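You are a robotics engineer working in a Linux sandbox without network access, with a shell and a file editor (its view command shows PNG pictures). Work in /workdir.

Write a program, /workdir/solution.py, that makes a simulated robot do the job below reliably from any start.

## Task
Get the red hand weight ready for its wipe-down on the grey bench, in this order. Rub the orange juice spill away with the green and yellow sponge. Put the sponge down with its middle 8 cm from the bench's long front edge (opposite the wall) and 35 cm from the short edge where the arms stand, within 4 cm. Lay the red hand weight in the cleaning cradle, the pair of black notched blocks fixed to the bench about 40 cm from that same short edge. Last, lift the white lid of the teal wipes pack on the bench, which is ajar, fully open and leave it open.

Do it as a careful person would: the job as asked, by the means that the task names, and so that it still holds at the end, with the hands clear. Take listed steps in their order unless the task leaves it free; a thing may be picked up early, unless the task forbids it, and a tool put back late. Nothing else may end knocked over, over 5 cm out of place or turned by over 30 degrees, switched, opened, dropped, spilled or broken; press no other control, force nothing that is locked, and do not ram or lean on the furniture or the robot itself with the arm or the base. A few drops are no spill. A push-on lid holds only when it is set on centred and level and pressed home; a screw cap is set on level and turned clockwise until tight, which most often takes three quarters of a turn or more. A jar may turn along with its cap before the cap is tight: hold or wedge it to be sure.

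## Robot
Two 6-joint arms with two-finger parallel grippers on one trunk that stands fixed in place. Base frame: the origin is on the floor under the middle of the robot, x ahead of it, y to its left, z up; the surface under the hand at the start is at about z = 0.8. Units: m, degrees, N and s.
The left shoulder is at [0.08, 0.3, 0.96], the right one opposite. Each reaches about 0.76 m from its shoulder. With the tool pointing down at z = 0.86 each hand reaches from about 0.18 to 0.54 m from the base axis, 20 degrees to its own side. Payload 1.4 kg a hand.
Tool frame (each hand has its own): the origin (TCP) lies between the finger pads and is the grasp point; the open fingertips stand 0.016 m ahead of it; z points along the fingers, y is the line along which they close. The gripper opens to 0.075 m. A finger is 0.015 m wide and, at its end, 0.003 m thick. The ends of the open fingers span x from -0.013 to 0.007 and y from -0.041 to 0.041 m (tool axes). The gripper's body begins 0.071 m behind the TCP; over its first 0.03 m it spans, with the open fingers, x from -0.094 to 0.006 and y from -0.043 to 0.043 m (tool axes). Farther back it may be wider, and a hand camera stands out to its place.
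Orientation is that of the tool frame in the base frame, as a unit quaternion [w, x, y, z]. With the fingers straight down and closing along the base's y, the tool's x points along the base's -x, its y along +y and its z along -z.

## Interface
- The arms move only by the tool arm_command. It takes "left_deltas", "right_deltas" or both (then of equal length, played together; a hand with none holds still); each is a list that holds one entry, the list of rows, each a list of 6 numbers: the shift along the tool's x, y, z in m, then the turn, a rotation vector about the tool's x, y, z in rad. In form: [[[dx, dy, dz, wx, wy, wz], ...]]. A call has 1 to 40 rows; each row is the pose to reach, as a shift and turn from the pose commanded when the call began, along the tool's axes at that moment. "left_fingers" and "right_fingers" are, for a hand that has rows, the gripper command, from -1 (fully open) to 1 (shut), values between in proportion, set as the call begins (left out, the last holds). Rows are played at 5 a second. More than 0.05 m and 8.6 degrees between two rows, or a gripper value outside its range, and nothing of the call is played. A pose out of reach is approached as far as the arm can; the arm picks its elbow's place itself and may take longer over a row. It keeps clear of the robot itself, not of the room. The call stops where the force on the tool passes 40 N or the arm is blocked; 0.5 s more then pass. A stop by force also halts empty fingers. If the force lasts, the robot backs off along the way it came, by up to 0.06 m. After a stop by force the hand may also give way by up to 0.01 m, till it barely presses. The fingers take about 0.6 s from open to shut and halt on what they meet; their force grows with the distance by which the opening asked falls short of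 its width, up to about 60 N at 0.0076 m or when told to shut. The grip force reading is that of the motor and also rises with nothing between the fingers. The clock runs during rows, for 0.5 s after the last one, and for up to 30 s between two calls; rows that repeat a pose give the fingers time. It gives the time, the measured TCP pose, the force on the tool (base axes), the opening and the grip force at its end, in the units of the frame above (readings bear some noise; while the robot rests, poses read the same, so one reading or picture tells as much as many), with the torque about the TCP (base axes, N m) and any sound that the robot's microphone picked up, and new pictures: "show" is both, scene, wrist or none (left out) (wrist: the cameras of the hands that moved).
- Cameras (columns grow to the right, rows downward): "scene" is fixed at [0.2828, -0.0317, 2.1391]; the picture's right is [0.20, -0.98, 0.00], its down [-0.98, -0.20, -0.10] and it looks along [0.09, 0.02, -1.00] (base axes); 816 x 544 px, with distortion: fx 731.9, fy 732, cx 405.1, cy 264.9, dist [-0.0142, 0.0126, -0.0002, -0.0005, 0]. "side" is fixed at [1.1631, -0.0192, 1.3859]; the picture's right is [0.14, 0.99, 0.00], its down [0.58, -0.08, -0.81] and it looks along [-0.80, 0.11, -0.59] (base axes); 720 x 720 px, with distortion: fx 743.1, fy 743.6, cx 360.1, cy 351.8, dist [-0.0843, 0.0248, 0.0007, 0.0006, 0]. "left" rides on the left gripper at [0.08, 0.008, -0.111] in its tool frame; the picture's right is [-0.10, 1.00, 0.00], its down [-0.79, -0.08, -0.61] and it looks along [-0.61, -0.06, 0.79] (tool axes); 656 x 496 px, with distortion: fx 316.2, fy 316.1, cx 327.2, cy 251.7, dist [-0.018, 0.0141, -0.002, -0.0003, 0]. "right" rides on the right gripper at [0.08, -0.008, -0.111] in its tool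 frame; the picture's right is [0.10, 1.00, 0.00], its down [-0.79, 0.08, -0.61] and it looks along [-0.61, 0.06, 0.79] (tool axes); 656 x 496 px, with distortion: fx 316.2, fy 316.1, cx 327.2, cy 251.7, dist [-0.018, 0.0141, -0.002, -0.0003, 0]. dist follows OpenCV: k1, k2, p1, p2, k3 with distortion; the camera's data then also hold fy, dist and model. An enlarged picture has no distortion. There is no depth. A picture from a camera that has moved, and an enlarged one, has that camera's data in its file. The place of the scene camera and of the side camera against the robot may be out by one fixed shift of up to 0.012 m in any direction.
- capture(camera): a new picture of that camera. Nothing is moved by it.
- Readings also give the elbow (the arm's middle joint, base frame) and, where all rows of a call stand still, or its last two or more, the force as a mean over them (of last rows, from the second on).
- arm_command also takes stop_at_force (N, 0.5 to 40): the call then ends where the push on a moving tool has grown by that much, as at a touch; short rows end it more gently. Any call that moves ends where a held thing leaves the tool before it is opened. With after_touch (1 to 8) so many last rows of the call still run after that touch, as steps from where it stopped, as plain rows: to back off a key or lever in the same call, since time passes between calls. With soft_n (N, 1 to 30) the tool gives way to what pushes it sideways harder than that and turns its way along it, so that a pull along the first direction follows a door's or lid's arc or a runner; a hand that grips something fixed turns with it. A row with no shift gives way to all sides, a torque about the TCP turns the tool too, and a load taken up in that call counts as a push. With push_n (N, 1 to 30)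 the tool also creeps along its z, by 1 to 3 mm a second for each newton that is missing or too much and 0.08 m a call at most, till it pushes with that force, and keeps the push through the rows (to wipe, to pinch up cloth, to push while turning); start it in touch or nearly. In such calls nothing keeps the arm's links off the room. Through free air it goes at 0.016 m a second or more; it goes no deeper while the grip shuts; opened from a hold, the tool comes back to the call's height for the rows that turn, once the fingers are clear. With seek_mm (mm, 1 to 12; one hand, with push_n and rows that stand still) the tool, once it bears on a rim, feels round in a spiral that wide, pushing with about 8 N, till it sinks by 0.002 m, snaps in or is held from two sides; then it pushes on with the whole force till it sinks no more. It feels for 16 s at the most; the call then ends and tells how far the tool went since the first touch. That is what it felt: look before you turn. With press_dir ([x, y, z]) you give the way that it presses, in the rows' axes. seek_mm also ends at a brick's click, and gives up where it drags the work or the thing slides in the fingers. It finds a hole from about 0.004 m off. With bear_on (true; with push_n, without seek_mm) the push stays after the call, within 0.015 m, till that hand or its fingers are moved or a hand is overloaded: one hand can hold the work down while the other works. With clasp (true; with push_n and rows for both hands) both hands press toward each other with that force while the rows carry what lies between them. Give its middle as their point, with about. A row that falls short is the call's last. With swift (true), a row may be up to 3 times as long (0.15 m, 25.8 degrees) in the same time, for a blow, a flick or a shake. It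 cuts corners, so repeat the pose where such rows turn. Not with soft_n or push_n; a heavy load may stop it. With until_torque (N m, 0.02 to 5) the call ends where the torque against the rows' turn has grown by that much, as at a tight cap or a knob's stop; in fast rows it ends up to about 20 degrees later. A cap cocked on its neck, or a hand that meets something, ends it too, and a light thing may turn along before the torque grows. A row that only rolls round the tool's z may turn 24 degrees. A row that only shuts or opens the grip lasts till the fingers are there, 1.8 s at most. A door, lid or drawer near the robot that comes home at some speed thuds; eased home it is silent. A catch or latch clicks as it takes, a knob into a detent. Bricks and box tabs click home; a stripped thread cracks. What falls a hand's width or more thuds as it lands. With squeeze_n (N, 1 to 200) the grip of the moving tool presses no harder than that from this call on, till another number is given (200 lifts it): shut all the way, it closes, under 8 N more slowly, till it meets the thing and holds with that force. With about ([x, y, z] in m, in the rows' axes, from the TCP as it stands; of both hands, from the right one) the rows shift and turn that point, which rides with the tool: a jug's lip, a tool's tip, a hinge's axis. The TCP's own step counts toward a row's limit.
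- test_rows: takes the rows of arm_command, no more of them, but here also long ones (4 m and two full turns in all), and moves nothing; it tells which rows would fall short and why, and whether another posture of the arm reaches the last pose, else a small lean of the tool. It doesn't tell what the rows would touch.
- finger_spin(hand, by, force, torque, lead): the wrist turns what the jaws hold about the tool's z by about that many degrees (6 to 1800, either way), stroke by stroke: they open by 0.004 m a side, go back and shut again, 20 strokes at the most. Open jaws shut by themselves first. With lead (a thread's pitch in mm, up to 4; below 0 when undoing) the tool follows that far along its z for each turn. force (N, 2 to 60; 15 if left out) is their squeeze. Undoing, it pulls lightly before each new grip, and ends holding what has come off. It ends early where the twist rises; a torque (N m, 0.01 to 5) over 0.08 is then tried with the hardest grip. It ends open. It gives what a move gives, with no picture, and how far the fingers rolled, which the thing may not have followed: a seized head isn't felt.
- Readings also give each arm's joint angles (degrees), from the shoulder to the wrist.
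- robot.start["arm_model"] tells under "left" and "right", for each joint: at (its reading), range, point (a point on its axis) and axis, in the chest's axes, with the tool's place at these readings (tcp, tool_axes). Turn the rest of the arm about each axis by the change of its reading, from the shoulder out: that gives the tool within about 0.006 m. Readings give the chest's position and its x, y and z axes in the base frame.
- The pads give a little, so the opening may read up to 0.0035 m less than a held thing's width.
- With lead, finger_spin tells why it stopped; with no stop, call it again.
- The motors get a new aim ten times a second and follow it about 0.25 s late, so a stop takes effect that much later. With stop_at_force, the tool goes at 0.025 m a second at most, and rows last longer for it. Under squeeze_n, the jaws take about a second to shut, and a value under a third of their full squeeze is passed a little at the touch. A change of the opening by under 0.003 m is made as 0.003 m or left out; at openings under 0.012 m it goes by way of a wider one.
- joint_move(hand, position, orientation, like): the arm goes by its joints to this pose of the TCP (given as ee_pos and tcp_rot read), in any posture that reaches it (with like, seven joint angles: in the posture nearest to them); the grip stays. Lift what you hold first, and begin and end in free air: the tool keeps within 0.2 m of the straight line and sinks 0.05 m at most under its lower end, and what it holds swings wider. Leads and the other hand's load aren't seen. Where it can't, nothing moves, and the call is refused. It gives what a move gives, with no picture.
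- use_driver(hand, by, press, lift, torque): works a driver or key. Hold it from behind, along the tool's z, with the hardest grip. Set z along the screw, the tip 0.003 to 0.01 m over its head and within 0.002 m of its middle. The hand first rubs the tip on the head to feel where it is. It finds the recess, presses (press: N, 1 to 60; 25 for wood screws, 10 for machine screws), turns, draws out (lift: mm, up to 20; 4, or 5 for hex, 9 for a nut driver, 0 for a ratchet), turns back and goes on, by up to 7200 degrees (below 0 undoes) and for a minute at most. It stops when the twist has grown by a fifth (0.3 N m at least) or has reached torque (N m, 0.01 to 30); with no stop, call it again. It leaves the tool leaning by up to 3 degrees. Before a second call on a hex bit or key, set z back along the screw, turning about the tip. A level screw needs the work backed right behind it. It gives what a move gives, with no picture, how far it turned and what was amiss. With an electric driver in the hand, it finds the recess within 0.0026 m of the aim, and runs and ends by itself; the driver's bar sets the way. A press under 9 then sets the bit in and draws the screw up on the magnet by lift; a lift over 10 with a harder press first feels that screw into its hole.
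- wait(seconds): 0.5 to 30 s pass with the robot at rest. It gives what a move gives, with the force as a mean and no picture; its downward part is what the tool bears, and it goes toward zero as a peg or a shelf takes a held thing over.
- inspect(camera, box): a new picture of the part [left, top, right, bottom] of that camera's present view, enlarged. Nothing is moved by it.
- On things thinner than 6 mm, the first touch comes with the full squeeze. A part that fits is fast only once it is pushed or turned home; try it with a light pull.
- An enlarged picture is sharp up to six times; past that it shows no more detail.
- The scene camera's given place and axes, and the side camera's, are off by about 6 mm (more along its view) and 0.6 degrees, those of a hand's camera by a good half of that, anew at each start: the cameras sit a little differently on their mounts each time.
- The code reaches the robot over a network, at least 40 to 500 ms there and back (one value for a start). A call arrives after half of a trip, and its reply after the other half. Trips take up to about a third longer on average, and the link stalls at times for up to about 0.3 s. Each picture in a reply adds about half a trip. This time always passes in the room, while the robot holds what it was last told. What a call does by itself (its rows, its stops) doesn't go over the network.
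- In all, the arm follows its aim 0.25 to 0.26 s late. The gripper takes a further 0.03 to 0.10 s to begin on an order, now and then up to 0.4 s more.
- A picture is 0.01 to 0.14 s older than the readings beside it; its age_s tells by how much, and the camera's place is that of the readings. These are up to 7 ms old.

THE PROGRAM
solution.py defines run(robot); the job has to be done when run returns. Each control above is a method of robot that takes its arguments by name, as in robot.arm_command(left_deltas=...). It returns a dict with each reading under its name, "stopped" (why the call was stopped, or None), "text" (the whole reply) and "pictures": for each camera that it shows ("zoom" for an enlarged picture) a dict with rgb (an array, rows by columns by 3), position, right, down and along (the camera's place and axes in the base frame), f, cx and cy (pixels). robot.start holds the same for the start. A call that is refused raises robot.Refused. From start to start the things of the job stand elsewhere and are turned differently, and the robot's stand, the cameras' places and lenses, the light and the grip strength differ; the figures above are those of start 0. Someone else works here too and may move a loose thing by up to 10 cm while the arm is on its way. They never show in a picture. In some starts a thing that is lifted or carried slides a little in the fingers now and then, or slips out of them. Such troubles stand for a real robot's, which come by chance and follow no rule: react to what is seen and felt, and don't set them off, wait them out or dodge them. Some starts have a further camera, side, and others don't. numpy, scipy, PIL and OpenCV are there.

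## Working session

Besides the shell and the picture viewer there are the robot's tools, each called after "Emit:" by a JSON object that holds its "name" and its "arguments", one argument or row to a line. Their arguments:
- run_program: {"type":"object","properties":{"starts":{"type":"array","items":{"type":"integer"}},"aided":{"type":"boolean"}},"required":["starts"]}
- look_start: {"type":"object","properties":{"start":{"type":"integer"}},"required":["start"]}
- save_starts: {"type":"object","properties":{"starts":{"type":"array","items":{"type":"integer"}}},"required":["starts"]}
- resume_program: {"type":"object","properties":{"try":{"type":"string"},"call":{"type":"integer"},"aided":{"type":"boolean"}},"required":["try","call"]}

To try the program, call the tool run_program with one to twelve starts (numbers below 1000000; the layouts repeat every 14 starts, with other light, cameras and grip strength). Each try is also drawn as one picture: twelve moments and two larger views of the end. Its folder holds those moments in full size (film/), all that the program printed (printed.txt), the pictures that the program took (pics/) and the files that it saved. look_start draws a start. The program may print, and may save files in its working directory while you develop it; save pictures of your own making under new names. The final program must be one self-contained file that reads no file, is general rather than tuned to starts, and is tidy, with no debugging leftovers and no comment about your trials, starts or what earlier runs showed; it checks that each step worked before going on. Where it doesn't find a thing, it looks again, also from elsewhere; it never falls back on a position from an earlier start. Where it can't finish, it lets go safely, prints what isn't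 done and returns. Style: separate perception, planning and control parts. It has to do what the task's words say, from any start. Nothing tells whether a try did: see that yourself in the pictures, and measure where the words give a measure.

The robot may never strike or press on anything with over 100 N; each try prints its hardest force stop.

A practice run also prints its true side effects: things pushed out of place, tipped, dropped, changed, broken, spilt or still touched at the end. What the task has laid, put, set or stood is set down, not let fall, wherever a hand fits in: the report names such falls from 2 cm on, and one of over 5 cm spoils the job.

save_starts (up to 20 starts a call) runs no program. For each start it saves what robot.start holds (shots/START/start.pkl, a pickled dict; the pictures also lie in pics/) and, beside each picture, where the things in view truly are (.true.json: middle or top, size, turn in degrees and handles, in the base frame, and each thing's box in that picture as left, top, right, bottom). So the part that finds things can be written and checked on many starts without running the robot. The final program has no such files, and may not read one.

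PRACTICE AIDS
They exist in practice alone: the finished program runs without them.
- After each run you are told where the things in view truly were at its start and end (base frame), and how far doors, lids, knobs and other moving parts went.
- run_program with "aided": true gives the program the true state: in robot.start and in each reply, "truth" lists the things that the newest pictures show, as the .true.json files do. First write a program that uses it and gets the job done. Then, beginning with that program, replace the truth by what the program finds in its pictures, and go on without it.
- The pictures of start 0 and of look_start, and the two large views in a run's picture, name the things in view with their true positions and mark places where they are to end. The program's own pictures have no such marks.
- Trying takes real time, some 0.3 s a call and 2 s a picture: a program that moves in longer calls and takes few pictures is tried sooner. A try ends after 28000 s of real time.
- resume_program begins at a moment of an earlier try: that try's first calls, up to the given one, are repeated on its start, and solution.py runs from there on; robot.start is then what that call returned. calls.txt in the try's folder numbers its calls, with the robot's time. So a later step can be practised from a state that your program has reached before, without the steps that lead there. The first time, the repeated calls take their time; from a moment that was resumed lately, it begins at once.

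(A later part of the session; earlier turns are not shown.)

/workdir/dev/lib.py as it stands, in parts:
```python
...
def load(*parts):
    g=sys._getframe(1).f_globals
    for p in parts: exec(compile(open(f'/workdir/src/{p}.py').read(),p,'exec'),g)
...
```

```bash
cd /workdir; cat src/x_ctl0.py; cat src/x_reg.py; cat src/x_e4.py; cat dev/lib.py dev/mont.py
```

```text
DOWN = np.diag([-1.0, 1.0, -1.0])
import pickle
LOG=[]
class Arm:
    def __init__(self, link, side):
        self.link, self.side = link, side
        self.kin = Kinematics(link.robot.start, side)
    def reading(self, name): return self.link.last[f"{self.side}_{name}"]
    @property
    def pose(self):
        return pose(self.reading("ee_pos"), Rotation.from_quat(np.roll(self.reading("tcp_rot"), -1)).as_matrix())
    def play(self, poses, fingers=None, **options):
        for k in range(0, len(poses), 40):
            back = inverse(self.pose)
            rows = [[*map(float, (back @ T)[:3, 3]), *map(float, Rotation.from_matrix((back @ T)[:3, :3]).as_rotvec())] for T in poses[k:k+40]]
            if fingers is not None: options[f"{self.side}_fingers"] = fingers
            r=self.link.call("arm_command", **{f"{self.side}_deltas": [rows]}, **options)
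            if r['stopped']: print('stopped',r['stopped']); break
        return r
    def line(self, T, pace=0.02, **options):
        A=self.pose; d=difference(A,T)
        n=max(1,math.ceil(max(np.linalg.norm(d[:3])/pace, np.linalg.norm(d[3:])/pace/4)))
        return self.play([nudged(A,d*k/n) for k in range(1,n+1)],**options)
    def settle(self,T,n=3,tol=0.002):
        for _ in range(n):
            d=difference(self.pose,T)
            print('   err',(d[:3]*1000).round(1),np.degrees(d[3:]).round(1),self.reading('wrist_force'))
            if np.linalg.norm(d[:3])<tol and np.linalg.norm(d[3:])<0.02: break
            self.line(T)
    def joints(self):
        a=self.reading('joint angles'); q=self.kin.solve(self.pose)
        return q
    def raised(self,q,z=0.97):
        q=q.copy()
        while self.kin.forward(q)[2,3]<z: q[1]-=1
        return q
    def travel(self,T,z=0.97):
        q0,q1=self.joints(),self.kin.solve(T)
        a,b=self.raised(q0,z),self.raised(q1,z)
        qs=[q0+(a-q0)*t for t in np.linspace(0,1,20)]+[self.raised(a+(b-a)*t,z) for t in np.linspace(0,1,80)]+[b+(q1-b)*t for t in np.linspace(0,1,20)]
        P=[self.kin.forward(q) for q in qs]; rows=[];last=P[0]
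        for X in P[1:]:
            d=difference(last,X)
            if np.linalg.norm(d[:3])>0.022 or np.linalg.norm(d[3:])>0.08: rows.append(X);last=X
        self.play(rows+[P[-1]])
class Link:
    def __init__(self,robot): self.robot=robot; self.last=dict(robot.start); self.n=0
    def call(self,name,**kw):
        r=getattr(self.robot,name)(**kw); self.n+=1; self.last.update(r)
        for k in r:
            if 'reach' in k or 'short' in k: print(k,r[k])
        return r
    def snap(self,cam,tag,box=None):
        r=self.call('capture',camera=cam) if box is None else self.call('inspect',camera=cam,box=box)
        LOG.append(dict(tag=tag,n=self.n,cam=cam,pic=list(r['pictures'].values())[0],truth=r.get('truth'),read={k:v for k,v in self.last.items() if k not in('pictures','truth','text')}))
        pickle.dump(LOG,open('log.pkl','wb'))
        return r
def tool(p,heading,tilt,side_tilt=0): return pose(p,rot('z',heading)@rot('y',-tilt)@DOWN@rot('x',side_tilt))
def truth(r): return {t['name']:t for t in r['truth']}
def ring(x,r,n): 
    a=np.arange(n)*2*np.pi/n; return np.c_[np.full(n,x),r*np.cos(a),r*np.sin(a)]
def weight_model(m=(.0826,.046,.030,.0045,.015,.012)):
    end,inn,R,ch,r0,r1=m
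    head=np.vstack([ring(inn,R-ch,6),ring(inn+ch,R,6),ring(end-ch,R,6),ring(end,R-ch,6)])
    return [head,head*[-1,1,1],np.vstack([ring(-0.05,r1,16),ring(-0.025,r0-(r0-r1)/4,16),ring(0,r0,16),ring(0.025,r0-(r0-r1)/4,16),ring(0.05,r1,16)])]
def slab(a,b,r,zs,n=5):
    t=np.linspace(0,np.pi/2,n); q=np.c_[a-r+r*np.cos(t),b-r+r*np.sin(t)]
    q=np.vstack([q*s for s in [(1,1),(1,-1),(-1,1),(-1,-1)]]); return np.vstack([np.c_[q,np.full(len(q),z)] for z in zs])
def sponge_model(m=(.045,.03,.008,.008,.002)):
    a,b,r,g,e=m
    top=np.vstack([slab(a,b,r,[g,0.016-e]),slab(a-e,b-e,r-e/2,[0.016])])
    return [top],[np.vstack([top,slab(a,b,r,[-0.016+e]),slab(a-e,b-e,r-e/2,[-0.016])])]
def truepose(T):
    w=T['hand weight'];s=T['sponge'];c=np.array(s['corners']);e1=c[1]-c[0];e2=c[2]-c[1]
    e=e1 if np.linalg.norm(e1)>np.linalg.norm(e2) else e2
    return level_pose(w['centre'],w['yaw']+90),level_pose(s['centre'],math.degrees(math.atan2(e[1],e[0])))
def register(arm,things,tag='reg'):
    r=arm.link.snap(arm.side,tag); v=View(r['pictures'][arm.side]); tl=arm.pose; w=arm.reading('width')/2
    hid=grown((v.value<0.5).astype('u1')&v.paint([apply(tl,grid([-0.1,0.012],[s*(w-0.008),s*(w+0.04)],[-0.08,0.02])) for s in(1,-1)]+[apply(tl,grid([-0.1,0.01],[-.08,.08],[-0.1,-0.05]))]),2)
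    o=[]
    for cols,parts in things:
        pr=grown(v.paint(parts),20)
        m=sum([b for b in blobs(cv2.morphologyEx(v.mask(*cols),cv2.MORPH_CLOSE,np.ones((5,5),'u1')),200) if (b&pr).sum()>0.4*b.sum()],np.zeros_like(pr))
        pts=outline(v,m,hid)
        if len(pts)>30: o.append((pts,parts))
    mount=inverse(tl)@v.frame
    def res(x): return np.concatenate([outline_misfit(v,p,parts,nudged(tl,x)@mount) for p,parts in o]+[x[:3]/0.004,x[3:]/0.02])
    x=np.zeros(6)
    for sc in(20,1): x=least_squares(res,x,loss='soft_l1',f_scale=sc,x_scale=0.01,max_nfev=40).x
    r=abs(res(x)[:-6]); print('reg',tag,len(r),(x[:3]*1000).round(1),np.degrees(x[3:]).round(1),np.median(r).round(2),np.percentile(r,90).round(2))
    return x
def show(arm,tag=''):
    T=truth(arm.link.last) if arm.link.last.get('truth') else {}
    print(tag,'t',arm.link.last['clock'],'p',arm.pose[:3,3].round(4),'F',arm.reading('wrist_force'),'w',arm.reading('width'),'gf',arm.reading('finger_force'))
def zoom(L,cam,X,r,tag):
    p=L.robot.start['pictures'][cam]; v=View(p); u=v.project(np.array(X)); h=r*v.focal[0]/np.linalg.norm(X-v.frame[:3,3]); H,W=p['rgb'].shape[:2]
    return L.snap(cam,tag,[int(max(0,u[0]-h)),int(max(0,u[1]-h)),int(min(W,u[0]+h)),int(min(H,u[1]+h))])
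def hold(arm,fingers=None,n=4,**o): return arm.play([arm.pose]*n,fingers,**o)
def corrected(T,x):
    x=x.copy(); x[3:]-=T[:3,1]*(T[:3,1]@x[3:]); return nudged(T,-x)
def run(robot):
    L=Link(robot); l,r=Arm(L,'left'),Arm(L,'right'); T=truth(robot.start); W,S=truepose(T)
    c=np.array(T['right cleaning cradle']['top']); lid=T['bench wipes pack lid']
    l.line(shifted(l.pose,0.04*UP)); r.line(shifted(r.pose,0.03*UP))
    r.travel(tool([0.3,-0.3,1.02],0,20),1.0)
    if S[0,3]>0.6:
        h=wrap(yaw_of(S)+90,180); th=35
        F=level_pose([S[0,3],S[1,3],0.8],h)
        G=tool(apply(F,[-0.03-0.014-0.012,0.033,0.026]),h,th); print('slack',l.kin.slack(G))
        H=shifted(tool(S[:3,3]+0.03*UP,h,th),-0.06*G[:3,2])
        l.travel(H); l.settle(H)
        g,sm=sponge_model(); things=[(['green'],[apply(S,p) for p in g]),(['green','yellow'],[apply(S,p) for p in sm])]
        x=register(l,things); hold(l,1)
        l.line(corrected(shifted(G,0.03*UP),x)); l.line(corrected(G,x),0.01); l.settle(corrected(G,x))
        piv=apply(F,[0,-0.024,0]); p0=apply(F,[-0.03-0.014,0.033,0.026])
        path=[corrected(tool(piv+rot('z',-a)@(p0-piv),h-a*0.5,th),x) for a in range(0,56,4)]
        l.play(path); show(l,'pushed'); print(truth(zoom(L,'side',G[:3,3],0.15,'at')).get('sponge'))
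        l.line(shifted(l.pose,-0.05*l.pose[:3,2])); hold(l,-1)
    l.travel(tool([0.3,0.5,1.0],40,20))
    if W[1,3]<0.06:
        h=wrap(yaw_of(W),180); G=tool(W[:3,3],h,25); print('slack',r.kin.slack(G))
        H=shifted(G,-0.08*G[:3,2]+0.03*G[:3,0]); r.travel(H); r.settle(H)
        things=[(['red'],[apply(W,p) for p in weight_model()])]
        x=register(r,things); G1=corrected(G,x); r.settle(shifted(G1,-0.05*G[:3,2])); r.line(G1,0.01); r.settle(G1)
        hold(r,1,6); show(r,'closed'); r.line(shifted(r.pose,0.09*UP),0.01); show(r,'up'); L.snap('right','held')
        P=pose(c+[0,0,0.026],rot('y',-50)@rot('z',90)@rot('y',-25)@DOWN); print('slack',r.kin.slack(P))
        P1=nudged(shifted(P,0.06*UP),-x*[1,1,1,0,0,0]); r.travel(P1,0.96); r.settle(P1); print(truth(zoom(L,'side',c,0.15,'c')).get('hand weight')); L.snap('right','over'); zoom(L,'scene',c,0.15,'c')
        for k in range(14):
            r.line(shifted(r.pose,-0.01*UP),0.004); show(r,'down')
            if r.reading('wrist_force')[2]>1: break
        print(truth(zoom(L,'side',c,0.15,'c')).get('hand weight')); L.snap('right','down')
        hold(r,-0.15,5); show(r,'open'); r.line(shifted(r.pose,-0.07*r.pose[:3,2]),0.01); print(truth(zoom(L,'side',c,0.15,'c')).get('hand weight'))
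    piv=np.array(lid['pivot'])
    def at(a,rad,tilt,back=0):
        X=tool(piv+rot('y',a)@[-rad,0,0],0,tilt); return shifted(X,-(0.016+back)*X[:3,2])
    H=at(20,0.06,58,0.07); print('slack',r.kin.slack(H),r.kin.slack(at(20,0.06,58)),r.kin.slack(at(145,0.06,35)))
    r.travel(H); hold(r,1); r.settle(H); L.snap('right','lid')
    r.line(at(18,0.06,58),0.008); r.settle(at(18,0.06,58)); L.snap('right','lid')
    for a0 in (18,50,82,114,130):
        a1=a0+(32 if a0<100 else 16)
        r.play([at(a,0.06,58-23*(a-18)/128) for a in np.linspace(a0,a1,7)[1:]]); show(r,f'lid {a1}')
        t=truth(zoom(L,'side',piv,0.15,'lid')); print(t.get('bench wipes pack lid',{}).get('now'),t.get('wipes pack',{}).get('centre'))
    r.line(shifted(r.pose,0.06*UP)); r.travel(tool([0.3,-0.3,1.02],0,20),1.0); L.call('wait',seconds=3); zoom(L,'scene',piv,0.15,'lid')
import pickle,json,glob,os,sys,time
sys.path.insert(0,'/workdir/dev')
from mont import mont
def load(*parts):
    g=sys._getframe(1).f_globals
    for p in parts: exec(compile(open(f'/workdir/src/{p}.py').read(),p,'exec'),g)
def shot(k):
    s=pickle.load(open(f'/workdir/shots/{k}/start.pkl','rb')); T={}
    for f in glob.glob(f'/workdir/shots/{k}/pics/*.true.json'):
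        for t in json.load(open(f))['things']: T[t['name']]=t
    return s,T
import sys,cv2,numpy as np
def mont(files,out,cols=2,scale=1.0,labels=None):
    ims=[cv2.imread(f) if isinstance(f,str) else f for f in files]
    ims=[cv2.resize(i,None,fx=scale,fy=scale,interpolation=cv2.INTER_AREA if scale<1 else cv2.INTER_CUBIC) for i in ims]
    h=max(i.shape[0] for i in ims);w=max(i.shape[1] for i in ims)
    rows=(len(ims)+cols-1)//cols
    M=np.zeros((rows*h,cols*w,3),np.uint8)
    for k,i in enumerate(ims):
        r,c=divmod(k,cols);M[r*h:r*h+i.shape[0],c*w:c*w+i.shape[1]]=i
        if labels: cv2.putText(M,str(labels[k]),(c*w+5,r*h+20),0,0.6,(0,255,255),2)
    cv2.imwrite(out,M)
if __name__=='__main__':
    mont(sys.argv[4:],sys.argv[1],int(sys.argv[2]),float(sys.argv[3]),[f[-28:] for f in sys.argv[4:]])
```

```bash
cd /workdir; ls runs/007_start9 runs/007_start9/pics runs/007_start10/pics start0/pics; cat dev/tab.py; python3 dev/tab.py; cat dev/fit1.py; cat shots/0/pics/000_scene.true.json | python3 -c "
import json,sys
d=json.load(sys.stdin)
for t in d['things']: print(t)"
```

```text
runs/007_start10/pics:
000_left.json
000_left.png
000_right.json
000_right.png
000_scene.json
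000_scene.png
000_side.json
000_side.png
009_left.json
009_left.png
017_zoom.json
017_zoom.png
026_right.json
026_right.png
029_right.json
029_right.png
032_zoom.json
032_zoom.png
034_zoom.json
034_zoom.png
036_zoom.json
036_zoom.png
039_zoom.json
039_zoom.png
041_zoom.json
041_zoom.png
046_zoom.json
046_zoom.png

runs/007_start9:
calls.txt
film
film.png
log.pkl
pics
printed.txt
solution.py

runs/007_start9/pics:
000_left.json
000_left.png
000_right.json
000_right.png
000_scene.json
000_scene.png
000_side.json
000_side.png
009_right.json
009_right.png
019_right.json
019_right.png
025_zoom.json
025_zoom.png
026_right.json
026_right.png
028_zoom.json
028_zoom.png
030_zoom.json
030_zoom.png
031_right.json
031_right.png
035_zoom.json
035_zoom.png
042_right.json
042_right.png
046_right.json
046_right.png
048_zoom.json
048_zoom.png
051_zoom.json
051_zoom.png
053_zoom.json
053_zoom.png
055_zoom.json
055_zoom.png
058_zoom.json
058_zoom.png
063_zoom.json
063_zoom.png

start0/pics:
000_left.json
000_left.png
000_right.json
000_right.png
000_scene.json
000_scene.png
000_side.json
000_side.png
import pickle,json,glob,sys,os
for k in sorted(int(x) for x in os.listdir('shots')):
    s=pickle.load(open(f'shots/{k}/start.pkl','rb'))
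    T={}
    for f in glob.glob(f'shots/{k}/pics/*.true.json'):
        for t in json.load(open(f))['things']: T[t['name']]=t
    print(k,'L',s['left_ee_pos'],'R',s['right_ee_pos'],'chest',s['chest position'], 'cams',list(s['pictures']), s['pictures']['scene']['position'],s['pictures']['scene']['f'], s['pictures']['side']['position'] if 'side' in s['pictures'] else '')
    for n in ['sponge','hand weight','right cleaning cradle','bench wipes pack lid','wipes pack','kitchen scale']:
        if n in T: print('    ',n,{a:b for a,b in T[n].items() if a not in('name','box','moves','tilt','size','corners')})
print(set(T))
0 L [0.3984, 0.3002, 0.888] R [0.4973, -0.3004, 0.8872] chest [-0.0, -0.0001, 0.9598] cams ['scene', 'right', 'left', 'side'] [ 0.2828 -0.0317  2.1391] 731.9 [ 1.1631 -0.0192  1.3859]
     sponge {'centre': [0.564, 0.278, 0.816], 'top_z': 0.832}
     hand weight {'centre': [0.441, 0.162, 0.826], 'yaw': -100.0, 'foot_top_z': [0.8, 0.852]}
     right cleaning cradle {'top': [0.68, -0.06, 0.804], 'yaw': 90.0}
     bench wipes pack lid {'centre': [0.437, -0.045, 0.873], 'handles': [[0.399, -0.045, 0.893]], 'axis': [0.0, 1.0, 0.0], 'pivot': [0.467, -0.045, 0.85], 'now': 30.0, 'shut_open': [0.0, 150.0]}
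     wipes pack {'centre': [0.43, -0.045, 0.823], 'yaw': 180.0, 'foot_top_z': [0.8, 0.847]}
     kitchen scale {'centre': [0.8, -0.3, 0.809], 'yaw': 180.0, 'foot_top_z': [0.8, 0.818]}
1 L [0.2905, 0.5709, 0.8878] R [0.4969, -0.3005, 0.8856] chest [0.0001, 0.0, 0.96] cams ['scene', 'right', 'left', 'side'] [ 0.4528 -0.0701  1.8629] 493.4 [ 1.0703 -0.0938  1.5754]
     sponge {'centre': [0.555, 0.287, 0.816], 'top_z': 0.832}
     hand weight {'centre': [0.352, 0.177, 0.826], 'yaw': 151.0, 'foot_top_z': [0.8, 0.852]}
     right cleaning cradle {'top': [0.68, -0.06, 0.804], 'yaw': 90.0}
     bench wipes pack lid {'centre': [0.437, -0.045, 0.873], 'handles': [[0.399, -0.045, 0.893]], 'axis': [0.0, 1.0, 0.0], 'pivot': [0.467, -0.045, 0.85], 'now': 30.0, 'shut_open': [0.0, 150.0]}
     wipes pack {'centre': [0.43, -0.045, 0.823], 'yaw': 180.0, 'foot_top_z': [0.8, 0.847]}
     kitchen scale {'centre': [0.8, -0.3, 0.809], 'yaw': 180.0, 'foot_top_z': [0.8, 0.818]}
2 L [0.3992, 0.3015, 0.8843] R [0.3055, -0.3007, 0.8843] chest [0.0, 0.0002, 0.9599] cams ['scene', 'right', 'left', 'side'] [0.5035 0.1228 1.8126] 550.0 [ 1.1585 -0.1146  1.4871]
     sponge {'centre': [0.639, 0.237, 0.816], 'top_z': 0.832}
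     hand weight {'centre': [0.447, 0.115, 0.826], 'yaw': 2.0, 'foot_top_z': [0.8, 0.852]}
     right cleaning cradle {'top': [0.73, -0.11, 0.804], 'yaw': 90.0}
     bench wipes pack lid {'centre': [0.487, -0.095, 0.873], 'handles': [[0.449, -0.095, 0.893]], 'axis': [0.0, 1.0, 0.0], 'pivot': [0.517, -0.095, 0.85], 'now': 30.0, 'shut_open': [0.0, 150.0]}
     wipes pack {'centre': [0.48, -0.095, 0.823], 'yaw': 180.0, 'foot_top_z': [0.8, 0.847]}
3 L [0.3981, 0.301, 0.8901] R [0.499, -0.2968, 0.8892] chest [-0.0, -0.0, 0.9602] cams ['scene', 'right', 'left', 'side'] [ 0.3551 -0.1519  1.8124] 614.7 [1.0862 0.2334 1.4774]
     sponge {'centre': [0.618, 0.23, 0.816], 'top_z': 0.832}
     hand weight {'centre': [0.376, 0.136, 0.826], 'yaw': -28.0, 'foot_top_z': [0.8, 0.852]}
     right cleaning cradle {'top': [0.68, -0.11, 0.804], 'yaw': 90.0}
     bench wipes pack lid {'centre': [0.437, -0.095, 0.873], 'handles': [[0.399, -0.095, 0.893]], 'axis': [0.0, 1.0, 0.0], 'pivot': [0.467, -0.095, 0.85], 'now': 30.0, 'shut_open': [0.0, 150.0]}
     wipes pack {'centre': [0.43, -0.095, 0.823], 'yaw': 180.0, 'foot_top_z': [0.8, 0.847]}
     kitchen scale {'centre': [0.8, -0.35, 0.809], 'yaw': 180.0, 'foot_top_z': [0.8, 0.818]}
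4 L [0.3984, 0.2995, 0.8848] R [0.4976, -0.3004, 0.8827] chest [0.0, -0.0001, 0.9601] cams ['scene', 'right', 'left', 'side'] [0.3212 0.2225 1.7799] 731.9 [1.1802 0.0462 1.3893]
     sponge {'centre': [0.647, 0.221, 0.816], 'top_z': 0.832}
     hand weight {'centre': [0.416, 0.17, 0.826], 'yaw': -59.0, 'foot_top_z': [0.8, 0.852]}
     right cleaning cradle {'top': [0.68, -0.11, 0.804], 'yaw': 90.0}
     bench wipes pack lid {'centre': [0.437, -0.095, 0.873], 'handles': [[0.399, -0.095, 0.893]], 'axis': [0.0, 1.0, 0.0], 'pivot': [0.467, -0.095, 0.85], 'now': 30.0, 'shut_open': [0.0, 150.0]}
     wipes pack {'centre': [0.43, -0.095, 0.823], 'yaw': 180.0, 'foot_top_z': [0.8, 0.847]}
     kitchen scale {'centre': [0.8, -0.35, 0.809], 'yaw': 180.0, 'foot_top_z': [0.8, 0.818]}
5 L [0.3964, 0.2974, 0.8862] R [0.3068, -0.3004, 0.885] chest [0.0001, -0.0, 0.96] cams ['scene', 'right', 'left', 'side'] [ 0.2793 -0.1035  2.1443] 731.9 [1.4347 0.0295 1.6915]
     sponge {'centre': [0.603, 0.294, 0.816], 'top_z': 0.832}
     hand weight {'centre': [0.416, 0.213, 0.826], 'yaw': -108.0, 'foot_top_z': [0.8, 0.852]}
     right cleaning cradle {'top': [0.73, -0.06, 0.804], 'yaw': 90.0}
     bench wipes pack lid {'centre': [0.487, -0.045, 0.873], 'handles': [[0.449, -0.045, 0.893]], 'axis': [0.0, 1.0, 0.0], 'pivot': [0.517, -0.045, 0.85], 'now': 30.0, 'shut_open': [0.0, 150.0]}
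     wipes pack {'centre': [0.48, -0.045, 0.823], 'yaw': 180.0, 'foot_top_z': [0.8, 0.847]}
6 L [0.3979, 0.3026, 0.8865] R [0.3066, -0.2985, 0.8843] chest [-0.0, -0.0, 0.9598] cams ['scene', 'right', 'left', 'side'] [0.4924 0.1746 1.8111] 588.5 [1.0583 0.0649 1.606 ]
     sponge {'centre': [0.673, 0.244, 0.816], 'top_z': 0.832}
     hand weight {'centre': [0.431, 0.118, 0.826], 'yaw': 36.0, 'foot_top_z': [0.8, 0.852]}
     right cleaning cradle {'top': [0.73, -0.11, 0.804], 'yaw': 90.0}
     bench wipes pack lid {'centre': [0.487, -0.095, 0.873], 'handles': [[0.449, -0.095, 0.893]], 'axis': [0.0, 1.0, 0.0], 'pivot': [0.517, -0.095, 0.85], 'now': 30.0, 'shut_open': [0.0, 150.0]}
     wipes pack {'centre': [0.48, -0.095, 0.823], 'yaw': 180.0, 'foot_top_z': [0.8, 0.847]}
7 L [0.3959, 0.3027, 0.8861] R [0.4979, -0.301, 0.8829] chest [0.0, 0.0001, 0.96] cams ['scene', 'right', 'left', 'side'] [ 0.2959 -0.1564  1.8098] 731.9 [0.8296 0.3928 1.6255]
     sponge {'centre': [0.47, 0.136, 0.816], 'top_z': 0.832}
     hand weight {'centre': [0.362, 0.151, 0.826], 'yaw': -174.0, 'foot_top_z': [0.8, 0.852]}
     right cleaning cradle {'top': [0.68, -0.11, 0.804], 'yaw': 90.0}
     bench wipes pack lid {'centre': [0.437, -0.095, 0.873], 'handles': [[0.399, -0.095, 0.893]], 'axis': [0.0, 1.0, 0.0], 'pivot': [0.467, -0.095, 0.85], 'now': 30.0, 'shut_open': [0.0, 150.0]}
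     wipes pack {'centre': [0.43, -0.095, 0.823], 'yaw': 180.0, 'foot_top_z': [0.8, 0.847]}
     kitchen scale {'centre': [0.8, -0.35, 0.809], 'yaw': 180.0, 'foot_top_z': [0.8, 0.818]}
8 L [0.3939, 0.3012, 0.8909] R [0.3967, -0.2995, 0.8843] chest [0.0001, -0.0001, 0.9599] cams ['scene', 'right', 'left', 'side'] [ 0.1505 -0.0202  1.8161] 681.1 [ 1.1866 -0.2394  1.4487]
     sponge {'centre': [0.567, 0.156, 0.816], 'top_z': 0.832}
     hand weight {'centre': [0.384, 0.102, 0.826], 'yaw': 23.0, 'foot_top_z': [0.8, 0.852]}
     right cleaning cradle {'top': [0.73, -0.16, 0.804], 'yaw': 90.0}
     bench wipes pack lid {'centre': [0.487, -0.145, 0.873], 'handles': [[0.449, -0.145, 0.893]], 'axis': [0.0, 1.0, 0.0], 'pivot': [0.517, -0.145, 0.85], 'now': 30.0, 'shut_open': [0.0, 150.0]}
     wipes pack {'centre': [0.48, -0.145, 0.823], 'yaw': 180.0, 'foot_top_z': [0.8, 0.847]}
9 L [0.3967, 0.3003, 0.8855] R [0.3968, -0.2989, 0.8847] chest [-0.0001, 0.0001, 0.9599] cams ['scene', 'right', 'left', 'side'] [ 0.7341 -0.0709  1.8009] 532.3 [1.4401 0.3988 2.1979]
     sponge {'centre': [0.386, 0.164, 0.816], 'top_z': 0.832}
     hand weight {'centre': [0.42, 0.05, 0.826], 'yaw': 90.0, 'foot_top_z': [0.8, 0.852]}
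     right cleaning cradle {'top': [0.68, -0.16, 0.804], 'yaw': 90.0}
     bench wipes pack lid {'centre': [0.437, -0.145, 0.873], 'handles': [[0.399, -0.145, 0.893]], 'axis': [0.0, 1.0, 0.0], 'pivot': [0.467, -0.145, 0.85], 'now': 30.0, 'shut_open': [0.0, 150.0]}
     wipes pack {'centre': [0.43, -0.145, 0.823], 'yaw': 180.0, 'foot_top_z': [0.8, 0.847]}
     kitchen scale {'centre': [0.8, -0.4, 0.809], 'yaw': 180.0, 'foot_top_z': [0.8, 0.818]}
10 L [0.3976, 0.2995, 0.8856] R [0.3082, -0.2994, 0.8846] chest [0.0001, -0.0001, 0.96] cams ['scene', 'right', 'left', 'side'] [ 0.2674 -0.0281  1.7744] 529.9 [1.0431 0.2919 1.5492]
     sponge {'centre': [0.68, 0.262, 0.816], 'top_z': 0.832}
     hand weight {'centre': [0.476, 0.274, 0.826], 'yaw': 13.0, 'foot_top_z': [0.8, 0.852]}
     right cleaning cradle {'top': [0.73, -0.06, 0.804], 'yaw': 90.0}
     bench wipes pack lid {'centre': [0.487, -0.045, 0.873], 'handles': [[0.449, -0.045, 0.893]], 'axis': [0.0, 1.0, 0.0], 'pivot': [0.517, -0.045, 0.85], 'now': 30.0, 'shut_open': [0.0, 150.0]}
     wipes pack {'centre': [0.48, -0.045, 0.823], 'yaw': 180.0, 'foot_top_z': [0.8, 0.847]}
11 L [0.3963, 0.3008, 0.8905] R [0.3059, -0.2982, 0.8843] chest [-0.0, -0.0001, 0.96] cams ['scene', 'right', 'left', 'side'] [0.1743 0.0787 1.7475] 662.4 [0.9867 0.2744 1.6065]
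     sponge {'centre': [0.52, 0.125, 0.816], 'top_z': 0.832}
     hand weight {'centre': [0.442, 0.274, 0.826], 'yaw': -168.0, 'foot_top_z': [0.8, 0.852]}
     right cleaning cradle {'top': [0.73, -0.06, 0.804], 'yaw': 90.0}
     bench wipes pack lid {'centre': [0.487, -0.045, 0.873], 'handles': [[0.449, -0.045, 0.893]], 'axis': [0.0, 1.0, 0.0], 'pivot': [0.517, -0.045, 0.85], 'now': 30.0, 'shut_open': [0.0, 150.0]}
     wipes pack {'centre': [0.48, -0.045, 0.823], 'yaw': 180.0, 'foot_top_z': [0.8, 0.847]}
12 L [0.3973, 0.3008, 0.8853] R [0.3073, -0.2982, 0.8844] chest [-0.0, 0.0002, 0.9599] cams ['scene', 'right', 'left', 'side'] [ 0.1033 -0.1217  2.1221] 731.9 [ 1.1912 -0.1225  1.4371]
     sponge {'centre': [0.416, 0.246, 0.816], 'top_z': 0.832}
     hand weight {'centre': [0.406, 0.086, 0.826], 'yaw': -78.0, 'foot_top_z': [0.8, 0.852]}
     right cleaning cradle {'top': [0.73, -0.11, 0.804], 'yaw': 90.0}
     bench wipes pack lid {'centre': [0.487, -0.095, 0.873], 'handles': [[0.449, -0.095, 0.893]], 'axis': [0.0, 1.0, 0.0], 'pivot': [0.517, -0.095, 0.85], 'now': 30.0, 'shut_open': [0.0, 150.0]}
     wipes pack {'centre': [0.48, -0.095, 0.823], 'yaw': 180.0, 'foot_top_z': [0.8, 0.847]}
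13 L [0.396, 0.301, 0.8855] R [0.3978, -0.2997, 0.8846] chest [-0.0003, -0.0, 0.96] cams ['scene', 'right', 'left', 'side'] [0.2994 0.0292 1.8431] 593.5 [ 0.9715 -0.1292  1.6631]
     sponge {'centre': [0.616, 0.161, 0.816], 'top_z': 0.832}
     hand weight {'centre': [0.385, 0.142, 0.826], 'yaw': -161.0, 'foot_top_z': [0.8, 0.852]}
     right cleaning cradle {'top': [0.68, -0.16, 0.804], 'yaw': 90.0}
     bench wipes pack lid {'centre': [0.437, -0.145, 0.873], 'handles': [[0.399, -0.145, 0.893]], 'axis': [0.0, 1.0, 0.0], 'pivot': [0.467, -0.145, 0.85], 'now': 30.0, 'shut_open': [0.0, 150.0]}
     wipes pack {'centre': [0.43, -0.145, 0.823], 'yaw': 180.0, 'foot_top_z': [0.8, 0.847]}
     kitchen scale {'centre': [0.8, -0.4, 0.809], 'yaw': 180.0, 'foot_top_z': [0.8, 0.818]}
14 L [0.3984, 0.3005, 0.8877] R [0.497, -0.2991, 0.8878] chest [0.0001, -0.0, 0.96] cams ['scene', 'right', 'left', 'side'] [ 0.3532 -0.0887  1.7901] 573.2 [ 0.9247 -0.2396  1.6004]
     sponge {'centre': [0.564, 0.278, 0.816], 'top_z': 0.832}
     hand weight {'centre': [0.441, 0.162, 0.826], 'yaw': -100.0, 'foot_top_z': [0.8, 0.852]}
     right cleaning cradle {'top': [0.68, -0.06, 0.804], 'yaw': 90.0}
     bench wipes pack lid {'centre': [0.437, -0.045, 0.873], 'handles': [[0.399, -0.045, 0.893]], 'axis': [0.0, 1.0, 0.0], 'pivot': [0.467, -0.045, 0.85], 'now': 30.0, 'shut_open': [0.0, 150.0]}
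     wipes pack {'centre': [0.43, -0.045, 0.823], 'yaw': 180.0, 'foot_top_z': [0.8, 0.847]}
     kitchen scale {'centre': [0.8, -0.3, 0.809], 'yaw': 180.0, 'foot_top_z': [0.8, 0.818]}
15 L [0.291, 0.571, 0.8897] R [0.4968, -0.2986, 0.8859] chest [0.0, 0.0001, 0.96] cams ['scene', 'right', 'left', 'side'] [0.2425 0.3628 1.8397] 731.9 [1.0293 0.5819 1.4908]
     sponge {'centre': [0.555, 0.287, 0.816], 'top_z': 0.832}
     hand weight {'centre': [0.352, 0.177, 0.826], 'yaw': 151.0, 'foot_top_z': [0.8, 0.852]}
     right cleaning cradle {'top': [0.68, -0.06, 0.804], 'yaw': 90.0}
     bench wipes pack lid {'centre': [0.437, -0.045, 0.873], 'handles': [[0.399, -0.045, 0.893]], 'axis': [0.0, 1.0, 0.0], 'pivot': [0.467, -0.045, 0.85], 'now': 30.0, 'shut_open': [0.0, 150.0]}
     wipes pack {'centre': [0.43, -0.045, 0.823], 'yaw': 180.0, 'foot_top_z': [0.8, 0.847]}
     kitchen scale {'centre': [0.8, -0.3, 0.809], 'yaw': 180.0, 'foot_top_z': [0.8, 0.818]}
16 L [0.3987, 0.3026, 0.8854] R [0.306, -0.2985, 0.8844] chest [0.0, 0.0001, 0.96] cams ['scene', 'right', 'left', 'side'] [ 0.2745 -0.0767  2.1492] 731.9 [ 1.1106 -0.3051  1.4689]
     sponge {'centre': [0.639, 0.237, 0.816], 'top_z': 0.832}
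     hand weight {'centre': [0.447, 0.115, 0.826], 'yaw': 2.0, 'foot_top_z': [0.8, 0.852]}
     right cleaning cradle {'top': [0.73, -0.11, 0.804], 'yaw': 90.0}
     bench wipes pack lid {'centre': [0.487, -0.095, 0.873], 'handles': [[0.449, -0.095, 0.893]], 'axis': [0.0, 1.0, 0.0], 'pivot': [0.517, -0.095, 0.85], 'now': 30.0, 'shut_open': [0.0, 150.0]}
     wipes pack {'centre': [0.48, -0.095, 0.823], 'yaw': 180.0, 'foot_top_z': [0.8, 0.847]}
17 L [0.3982, 0.3, 0.8903] R [0.4989, -0.2995, 0.8888] chest [0.0, -0.0, 0.9601] cams ['scene', 'right', 'left', 'side'] [ 0.2448 -0.1925  1.7848] 596.8 [0.7317 0.3948 1.6715]
     sponge {'centre': [0.618, 0.23, 0.816], 'top_z': 0.832}
     hand weight {'centre': [0.376, 0.136, 0.826], 'yaw': -28.0, 'foot_top_z': [0.8, 0.852]}
     right cleaning cradle {'top': [0.68, -0.11, 0.804], 'yaw': 90.0}
     bench wipes pack lid {'centre': [0.437, -0.095, 0.873], 'handles': [[0.399, -0.095, 0.893]], 'axis': [0.0, 1.0, 0.0], 'pivot': [0.467, -0.095, 0.85], 'now': 30.0, 'shut_open': [0.0, 150.0]}
     wipes pack {'centre': [0.43, -0.095, 0.823], 'yaw': 180.0, 'foot_top_z': [0.8, 0.847]}
     kitchen scale {'centre': [0.8, -0.35, 0.809], 'yaw': 180.0, 'foot_top_z': [0.8, 0.818]}
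18 L [0.3986, 0.2996, 0.8844] R [0.4976, -0.2995, 0.8826] chest [-0.0001, 0.0, 0.9599] cams ['scene', 'right', 'left', 'side'] [ 0.3707 -0.0585  1.815 ] 559.2 [ 1.0696 -0.2555  1.4852]
     sponge {'centre': [0.647, 0.221, 0.816], 'top_z': 0.832}
     hand weight {'centre': [0.416, 0.17, 0.826], 'yaw': -59.0, 'foot_top_z': [0.8, 0.852]}
     right cleaning cradle {'top': [0.68, -0.11, 0.804], 'yaw': 90.0}
     bench wipes pack lid {'centre': [0.437, -0.095, 0.873], 'handles': [[0.399, -0.095, 0.893]], 'axis': [0.0, 1.0, 0.0], 'pivot': [0.467, -0.095, 0.85], 'now': 30.0, 'shut_open': [0.0, 150.0]}
     wipes pack {'centre': [0.43, -0.095, 0.823], 'yaw': 180.0, 'foot_top_z': [0.8, 0.847]}
     kitchen scale {'centre': [0.8, -0.35, 0.809], 'yaw': 180.0, 'foot_top_z': [0.8, 0.818]}
19 L [0.3964, 0.2975, 0.8858] R [0.3069, -0.3004, 0.8844] chest [0.0002, -0.0, 0.9602] cams ['scene', 'right', 'left', 'side'] [ 0.4314 -0.0321  1.8152] 717.6 [ 1.4454 -0.1622  1.6518]
     sponge {'centre': [0.603, 0.294, 0.816], 'top_z': 0.832}
     hand weight {'centre': [0.416, 0.213, 0.826], 'yaw': -108.0, 'foot_top_z': [0.8, 0.852]}
     right cleaning cradle {'top': [0.73, -0.06, 0.804], 'yaw': 90.0}
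     bench wipes pack lid {'centre': [0.487, -0.045, 0.873], 'handles': [[0.449, -0.045, 0.893]], 'axis': [0.0, 1.0, 0.0], 'pivot': [0.517, -0.045, 0.85], 'now': 30.0, 'shut_open': [0.0, 150.0]}
     wipes pack {'centre': [0.48, -0.045, 0.823], 'yaw': 180.0, 'foot_top_z': [0.8, 0.847]}
{'wet wipe', 'wipes pack', 'paper cup', 'right bench drawer', 'dial', 'right cleaning cradle', 'sponge', 'kitchen timer', 'bench wipes pack lid', 'hand weight'}
from lib import *
load('a_geom','b_see')
def ring(x,r,n): 
    a=np.arange(n)*2*np.pi/n; return np.c_[np.full(n,x),r*np.cos(a),r*np.sin(a)]
def weight(m):
    end,inn,R,ch,r0,r1=m
    head=np.vstack([ring(inn,R-ch,6),ring(inn+ch,R,6),ring(end-ch,R,6),ring(end,R-ch,6)])
    return [head,head*[-1,1,1],np.vstack([ring(-0.05,r1,16),ring(-0.025,r0-(r0-r1)/4,16),ring(0,r0,16),ring(0.025,r0-(r0-r1)/4,16),ring(0.05,r1,16)])]
def slab(a,b,r,zs,n=5):
    t=np.linspace(0,np.pi/2,n); q=np.c_[a-r+r*np.cos(t),b-r+r*np.sin(t)]
    q=np.vstack([q*s for s in [(1,1),(1,-1),(-1,1),(-1,-1)]]); return np.vstack([np.c_[q,np.full(len(q),z)] for z in zs])
def sponge(m):
    a,b,r,g,e=m
    top=np.vstack([slab(a,b,r,[g,0.016-e]),slab(a-e,b-e,r-e/2,[0.016])])
    return [top],[np.vstack([top,slab(a,b,r,[-0.016+e]),slab(a-e,b-e,r-e/2,[-0.016])])]
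def truepose(T):
    w=T['hand weight'];s=T['sponge'];c=np.array(s['corners']);e1=c[1]-c[0];e2=c[2]-c[1]
    e=e1 if np.linalg.norm(e1)>np.linalg.norm(e2) else e2
    return level_pose(w['centre'],w['yaw']+90),level_pose(s['centre'],math.degrees(math.atan2(e[1],e[0])))
if __name__=='__main__':
  for st in (0,8):
    s,T=shot(st); W,S=truepose(T)
    LOG=pickle.load(open(f'runs/003_start{st}/log.pkl','rb')); obs=[]
    for e in LOG:
        if e['cam']=='scene': continue
        v=View(e['pic']); side=e['cam']
        tool=pose(e['read'][side+'_ee_pos'],Rotation.from_quat(e['read'][side+'_tcp_rot'],scalar_first=True).as_matrix())
        hid=grown((v.value<0.5).astype('u1')&v.paint([apply(tool,grid([-0.1,0.012],[s*0.03,s*0.08],[-0.08,0.02])) for s in(1,-1)]+[apply(tool,grid([-0.1,0.01],[-.08,.08],[-0.1,-0.05]))]),2)
        o=[]
        for name,cols,P,parts in [('w',['red'],W,weight([.082,.046,.03,.003,.015,.013])),('g',['green'],S,sponge([.045,.03,.008,.008,.002])[0]),('s',['green','yellow'],S,sponge([.045,.03,.008,.008,.002])[1])]:
            pr=grown(v.paint([apply(P,p) for p in parts]),20)
            m=sum([b for b in blobs(cv2.morphologyEx(v.mask(*cols),cv2.MORPH_CLOSE,np.ones((5,5),'u1')),200) if (b&pr).sum()>0.5*b.sum()],np.zeros_like(pr))
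            pts=outline(v,m,hid)
            if len(pts)>30: o.append((name,pts))
        if sum(len(p) for _,p in o)>250 and len(o)==3: obs.append((e['tag'],v,tool,o))
    def res(x,split=False):
        wm=weight(x[:6]);g,sm=sponge(x[6:11]);out=[]
        for k,(tag,v,tool,o) in enumerate(obs):
            F=nudged(tool,x[11+6*k:17+6*k])@inverse(tool)@v.frame
            out.append(np.concatenate([outline_misfit(v,pts,[apply(W if n=='w' else S,p) for p in {'w':wm,'g':g,'s':sm}[n]],F) for n,pts in o]))
        return out if split else np.concatenate(out+[(x[:11]-x0[:11])/0.002])
    x0=np.r_[.082,.046,.03,.003,.015,.013,.045,.03,.008,.008,.002,np.zeros(6*len(obs))]
    x=x0
    for sc in(20,1): x=least_squares(res,x,loss='soft_l1',f_scale=sc,x_scale=0.01,max_nfev=40).x
    print(x[:11].round(4)); ims=[]
    for k,r in enumerate(res(x,True)):
        tag,v,tool,o=obs[k]; d=x[11+6*k:17+6*k]
        print(st,tag,'dpos',(d[:3]*1000).round(1),'drot',np.degrees(d[3:]).round(1),'tool-axes',np.degrees(tool[:3,:3].T@d[3:]).round(1),'res',np.median(abs(r)).round(2),np.percentile(abs(r),90).round(2))
{'name': 'sponge', 'centre': [0.564, 0.278, 0.816], 'corners': [[0.522, 0.244, 0.803], [0.579, 0.226, 0.803], [0.606, 0.312, 0.817], [0.549, 0.33, 0.803]], 'top_z': 0.832, 'box': [231, 127, 293, 183]}
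{'name': 'hand weight', 'centre': [0.441, 0.162, 0.826], 'size': [0.06, 0.164, 0.052], 'yaw': -100.0, 'tilt': 0, 'foot_top_z': [0.8, 0.852], 'box': [278, 185, 341, 279]}
{'name': 'right cleaning cradle', 'top': [0.68, -0.06, 0.804], 'size': [0.22, 0.13], 'yaw': 90.0}
{'name': 'bench wipes pack lid', 'centre': [0.437, -0.045, 0.873], 'handles': [[0.399, -0.045, 0.893]], 'moves': 'turns', 'axis': [0.0, 1.0, 0.0], 'pivot': [0.467, -0.045, 0.85], 'now': 30.0, 'shut_open': [0.0, 150.0], 'box': [388, 233, 456, 277]}
{'name': 'dial', 'centre': [0.48, -0.33, 0.848], 'moves': 'turns', 'axis': [0.0, 0.0, -1.0], 'pivot': [0.48, -0.33, 0.839], 'now': 0.0, 'shut_open': [0.0, 355.0], 'box': [566, 247, 593, 281]}
{'name': 'kitchen timer', 'centre': [0.48, -0.33, 0.817], 'size': [0.062, 0.062, 0.034], 'yaw': -180.0, 'tilt': 0, 'foot_top_z': [0.8, 0.834], 'box': [562, 249, 585, 283]}
{'name': 'paper cup', 'centre': [0.36, -0.33, 0.856], 'size': [0.09, 0.088, 0.112], 'yaw': 90.0, 'tilt': 0, 'foot_top_z': [0.8, 0.912], 'box': [550, 303, 592, 351]}
{'name': 'wet wipe', 'centre': [0.43, -0.045, 0.834], 'corners': [[0.403, 0.035, 0.833], [0.403, -0.125, 0.833], [0.457, -0.125, 0.833], [0.457, 0.035, 0.833]], 'top_z': 0.834, 'own_corners': [[0.448, 0.035, 0.833], [0.412, 0.035, 0.834], [0.412, -0.125, 0.834], [0.448, -0.125, 0.833]], 'lies_open': 0.39, 'box': [396, 267, 442, 278]}
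{'name': 'kitchen scale tare button', 'centre': [0.745, -0.214, 0.819], 'handles': [[0.745, -0.214, 0.821]], 'moves': 'slides', 'axis': [0.0, 0.0, -1.0], 'now': -0.0, 'shut_open': [0.0, 0.002], 'box': [539, 108, 549, 117]}
{'name': 'wipes pack', 'centre': [0.43, -0.045, 0.823], 'size': [0.114, 0.224, 0.047], 'yaw': 180.0, 'tilt': 0, 'foot_top_z': [0.8, 0.847], 'box': [351, 218, 489, 304]}
{'name': 'kitchen scale', 'centre': [0.8, -0.3, 0.809], 'size': [0.17, 0.22, 0.018], 'yaw': 180.0, 'tilt': 0, 'foot_top_z': [0.8, 0.818], 'box': [530, 41, 659, 148]}
{'name': 'right bench drawer', 'centre': [0.577, 0.17, 0.66], 'handles': [[0.577, 0.355, 0.69]], 'moves': 'slides', 'axis': [0.0, 1.0, 0.0], 'now': 0.0, 'shut_open': [0.0, 0.36]}
```

View /workdir/start0/pics/000_side.png

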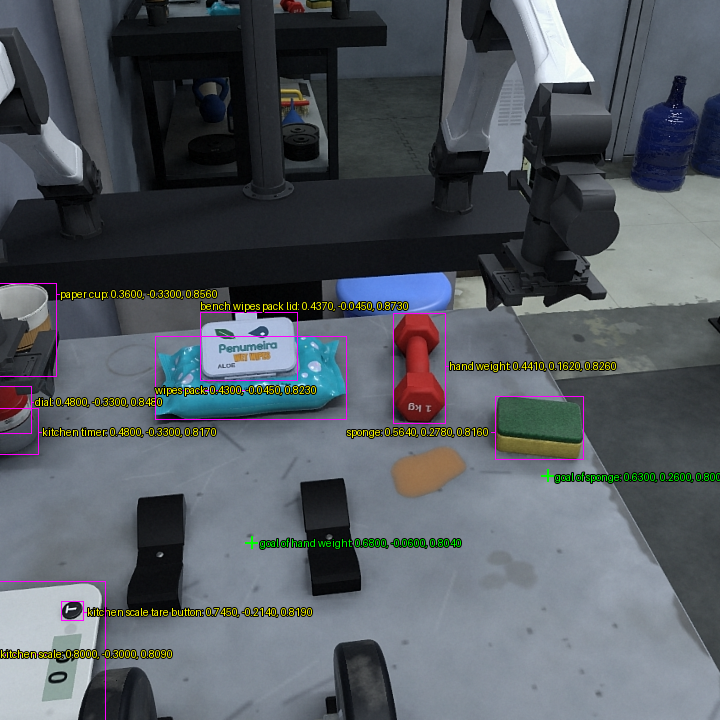

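View /workdir/start0/pics/000_scene.png

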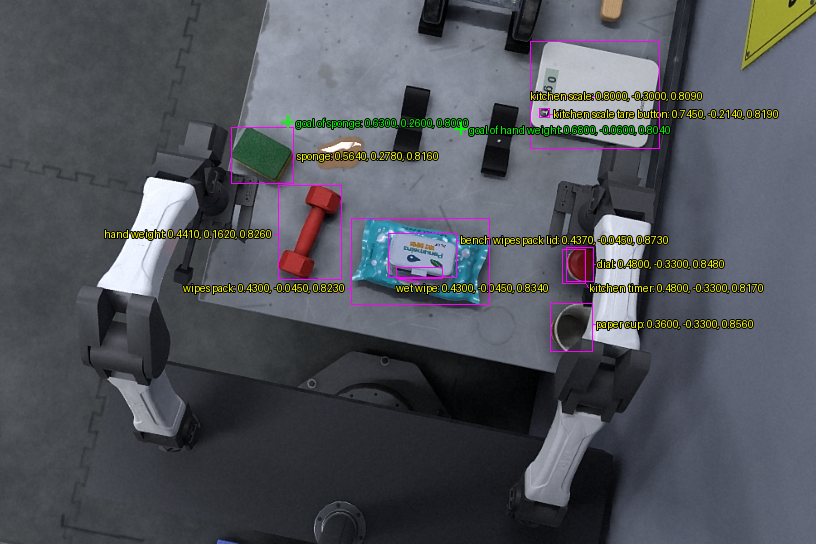

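```bash
cd /workdir; P=runs/007_start9/pics; python3 dev/mont.py dev/m1.png 3 0.8 $P/009_right.png $P/019_right.png $P/026_right.png $P/031_right.png $P/042_right.png $P/046_right.png; python3 dev/mont.py dev/m2.png 4 0.6 $P/025_zoom.png $P/028_zoom.png $P/030_zoom.png $P/035_zoom.png $P/048_zoom.png $P/051_zoom.png $P/055_zoom.png $P/063_zoom.png; cat runs/007_start9/printed.txt | cut -c1-260; cat runs/007_start9/calls.txt | tail -5
```

```text
slack 0.06548826022715784
   err [-0.5 -1.  -3.5] [-0.   0.1  0.2] [-1.3, -2.1, 1.4]
   err [-0.8 -0.5 -0.4] [-0.3  0.2  0.2] [3.7, 3.6, 0.2]
reg reg 180 [3.9 8.1 0.4] [-0.5 -2.6  1. ] 0.48 1.45
   err [ 35.1  -8.6 -15.2] [ 0.2  0.2 -0.8] [3.7, 3.6, 0.2]
   err [3.8 1.2 2.1] [ 0.4 -0.  -0.2] [-5.9, -7.9, -1.4]
   err [-0.6 -0.5  1.2] [-0.   0.3 -0.2] [-5.4, -5.9, -0.4]
   err [ 0.4  1.7 -3.4] [ 0.2 -0.3  0.2] [-0.9, -0.2, 0.1]
   err [-1.9 -1.4 -2.4] [-0.5  0.3  0.1] [-2.6, -0.8, 0.6]
   err [-1.3 -1.1 -0.9] [-0.2  0.2  0. ] [-1.4, -1.8, 1.5]
closed t 23.2 p [0.418  0.0461 0.827 ] F [-1.4, -1.1, 1.2] w 0.0292 gf 55.2
up t 25.7 p [0.4033 0.0334 0.8761] F [-6.1, -7.2, -11.0] w 0.0292 gf 55.9
slack 0.05451783449248651
stopped stopped in row 27 (right hand): the arm was blocked; the commanded pose is now the measured one
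   err [33.7  3.6 43.3] [ -1.4 -12.    2.6] [1.4, 1.1, -0.9]
   err [28.3  3.2 41.7] [ 0.  -9.4  0.5] [-4.7, -1.1, -3.1]
   err [18.9  2.4 34. ] [ 1.5 -5.5 -0.5] [-7.5, -2.5, -6.6]
stopped stopped in row 2 (right hand): the arm was blocked; the commanded pose is now the measured one
{'name': 'hand weight', 'centre': [0.649, -0.169, 0.845], 'size': [0.06, 0.164, 0.052], 'yaw': 179.0, 'tilt': 42, 'foot_top_z': [0.805, 0.885]}
down t 39.9 p [ 0.6509 -0.1728  0.8432] F [-8.8, -2.2, 3.0] w 0.0296 gf 55.6
{'name': 'hand weight', 'centre': [0.65, -0.169, 0.845], 'size': [0.06, 0.164, 0.052], 'yaw': 179.0, 'tilt': 43, 'foot_top_z': [0.805, 0.885]}
open t 42.7 p [ 0.6626 -0.1706  0.8561] F [-3.3, -0.5, 1.8] w 0.0437 gf 0.1
{'name': 'hand weight', 'centre': [0.677, -0.17, 0.833], 'size': [0.06, 0.164, 0.052], 'yaw': 179.0, 'tilt': 16, 'foot_top_z': [0.8, 0.866]}
slack 0.03878700224983583 0.04371371386793568 0.09342053120285833
   err [-0.3  2.1 -5.7] [-0.4  0.6 -0.5] [0.1, -0.8, 0.6]
   err [0.4 2.3 1.1] [ 0.5 -0.2 -0.1] [-1.4, -1.3, 3.4]
   err [1.3 0.2 2.1] [-0.1 -0.4  0.1] [-0.6, -4.3, -0.4]
   err [ 2.1 -0.6 -2.2] [0.2 0.2 0.4] [-2.6, 0.6, 3.9]
   err [-0.5  0.5 -0.8] [-0.1 -0.  -0.1] [-1.3, 1.4, 0.1]
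lid 50 t 62.2 p [ 0.4166 -0.144   0.9069] F [-3.3, -1.1, 0.1] w 0.0 gf 28.1
58.0 [0.431, -0.145, 0.823]
lid 82 t 64.6 p [ 0.4473 -0.1449  0.9214] F [-5.4, -1.8, -2.6] w 0.0 gf 27.8
81.9 [0.431, -0.145, 0.823]
lid 114 t 67.1 p [ 0.4799 -0.1445  0.9188] F [-3.7, -1.7, -0.3] w 0.0 gf 27.3
108.6 [0.431, -0.145, 0.823]
lid 130 t 69.6 p [ 0.4982 -0.1459  0.9079] F [-4.2, -0.3, -1.4] w 0.0 gf 28.1
126.2 [0.431, -0.145, 0.823]
lid 146 t 72.0 p [ 0.5059 -0.1438  0.8962] F [-5.4, -1.5, 0.2] w 0.0 gf 27.8
138.6 [0.431, -0.145, 0.823]
47 72.3 s inspect
48 73.9 s arm_command
49 77.4 s arm_command
50 81.2 s wait
51 81.7 s inspect
```

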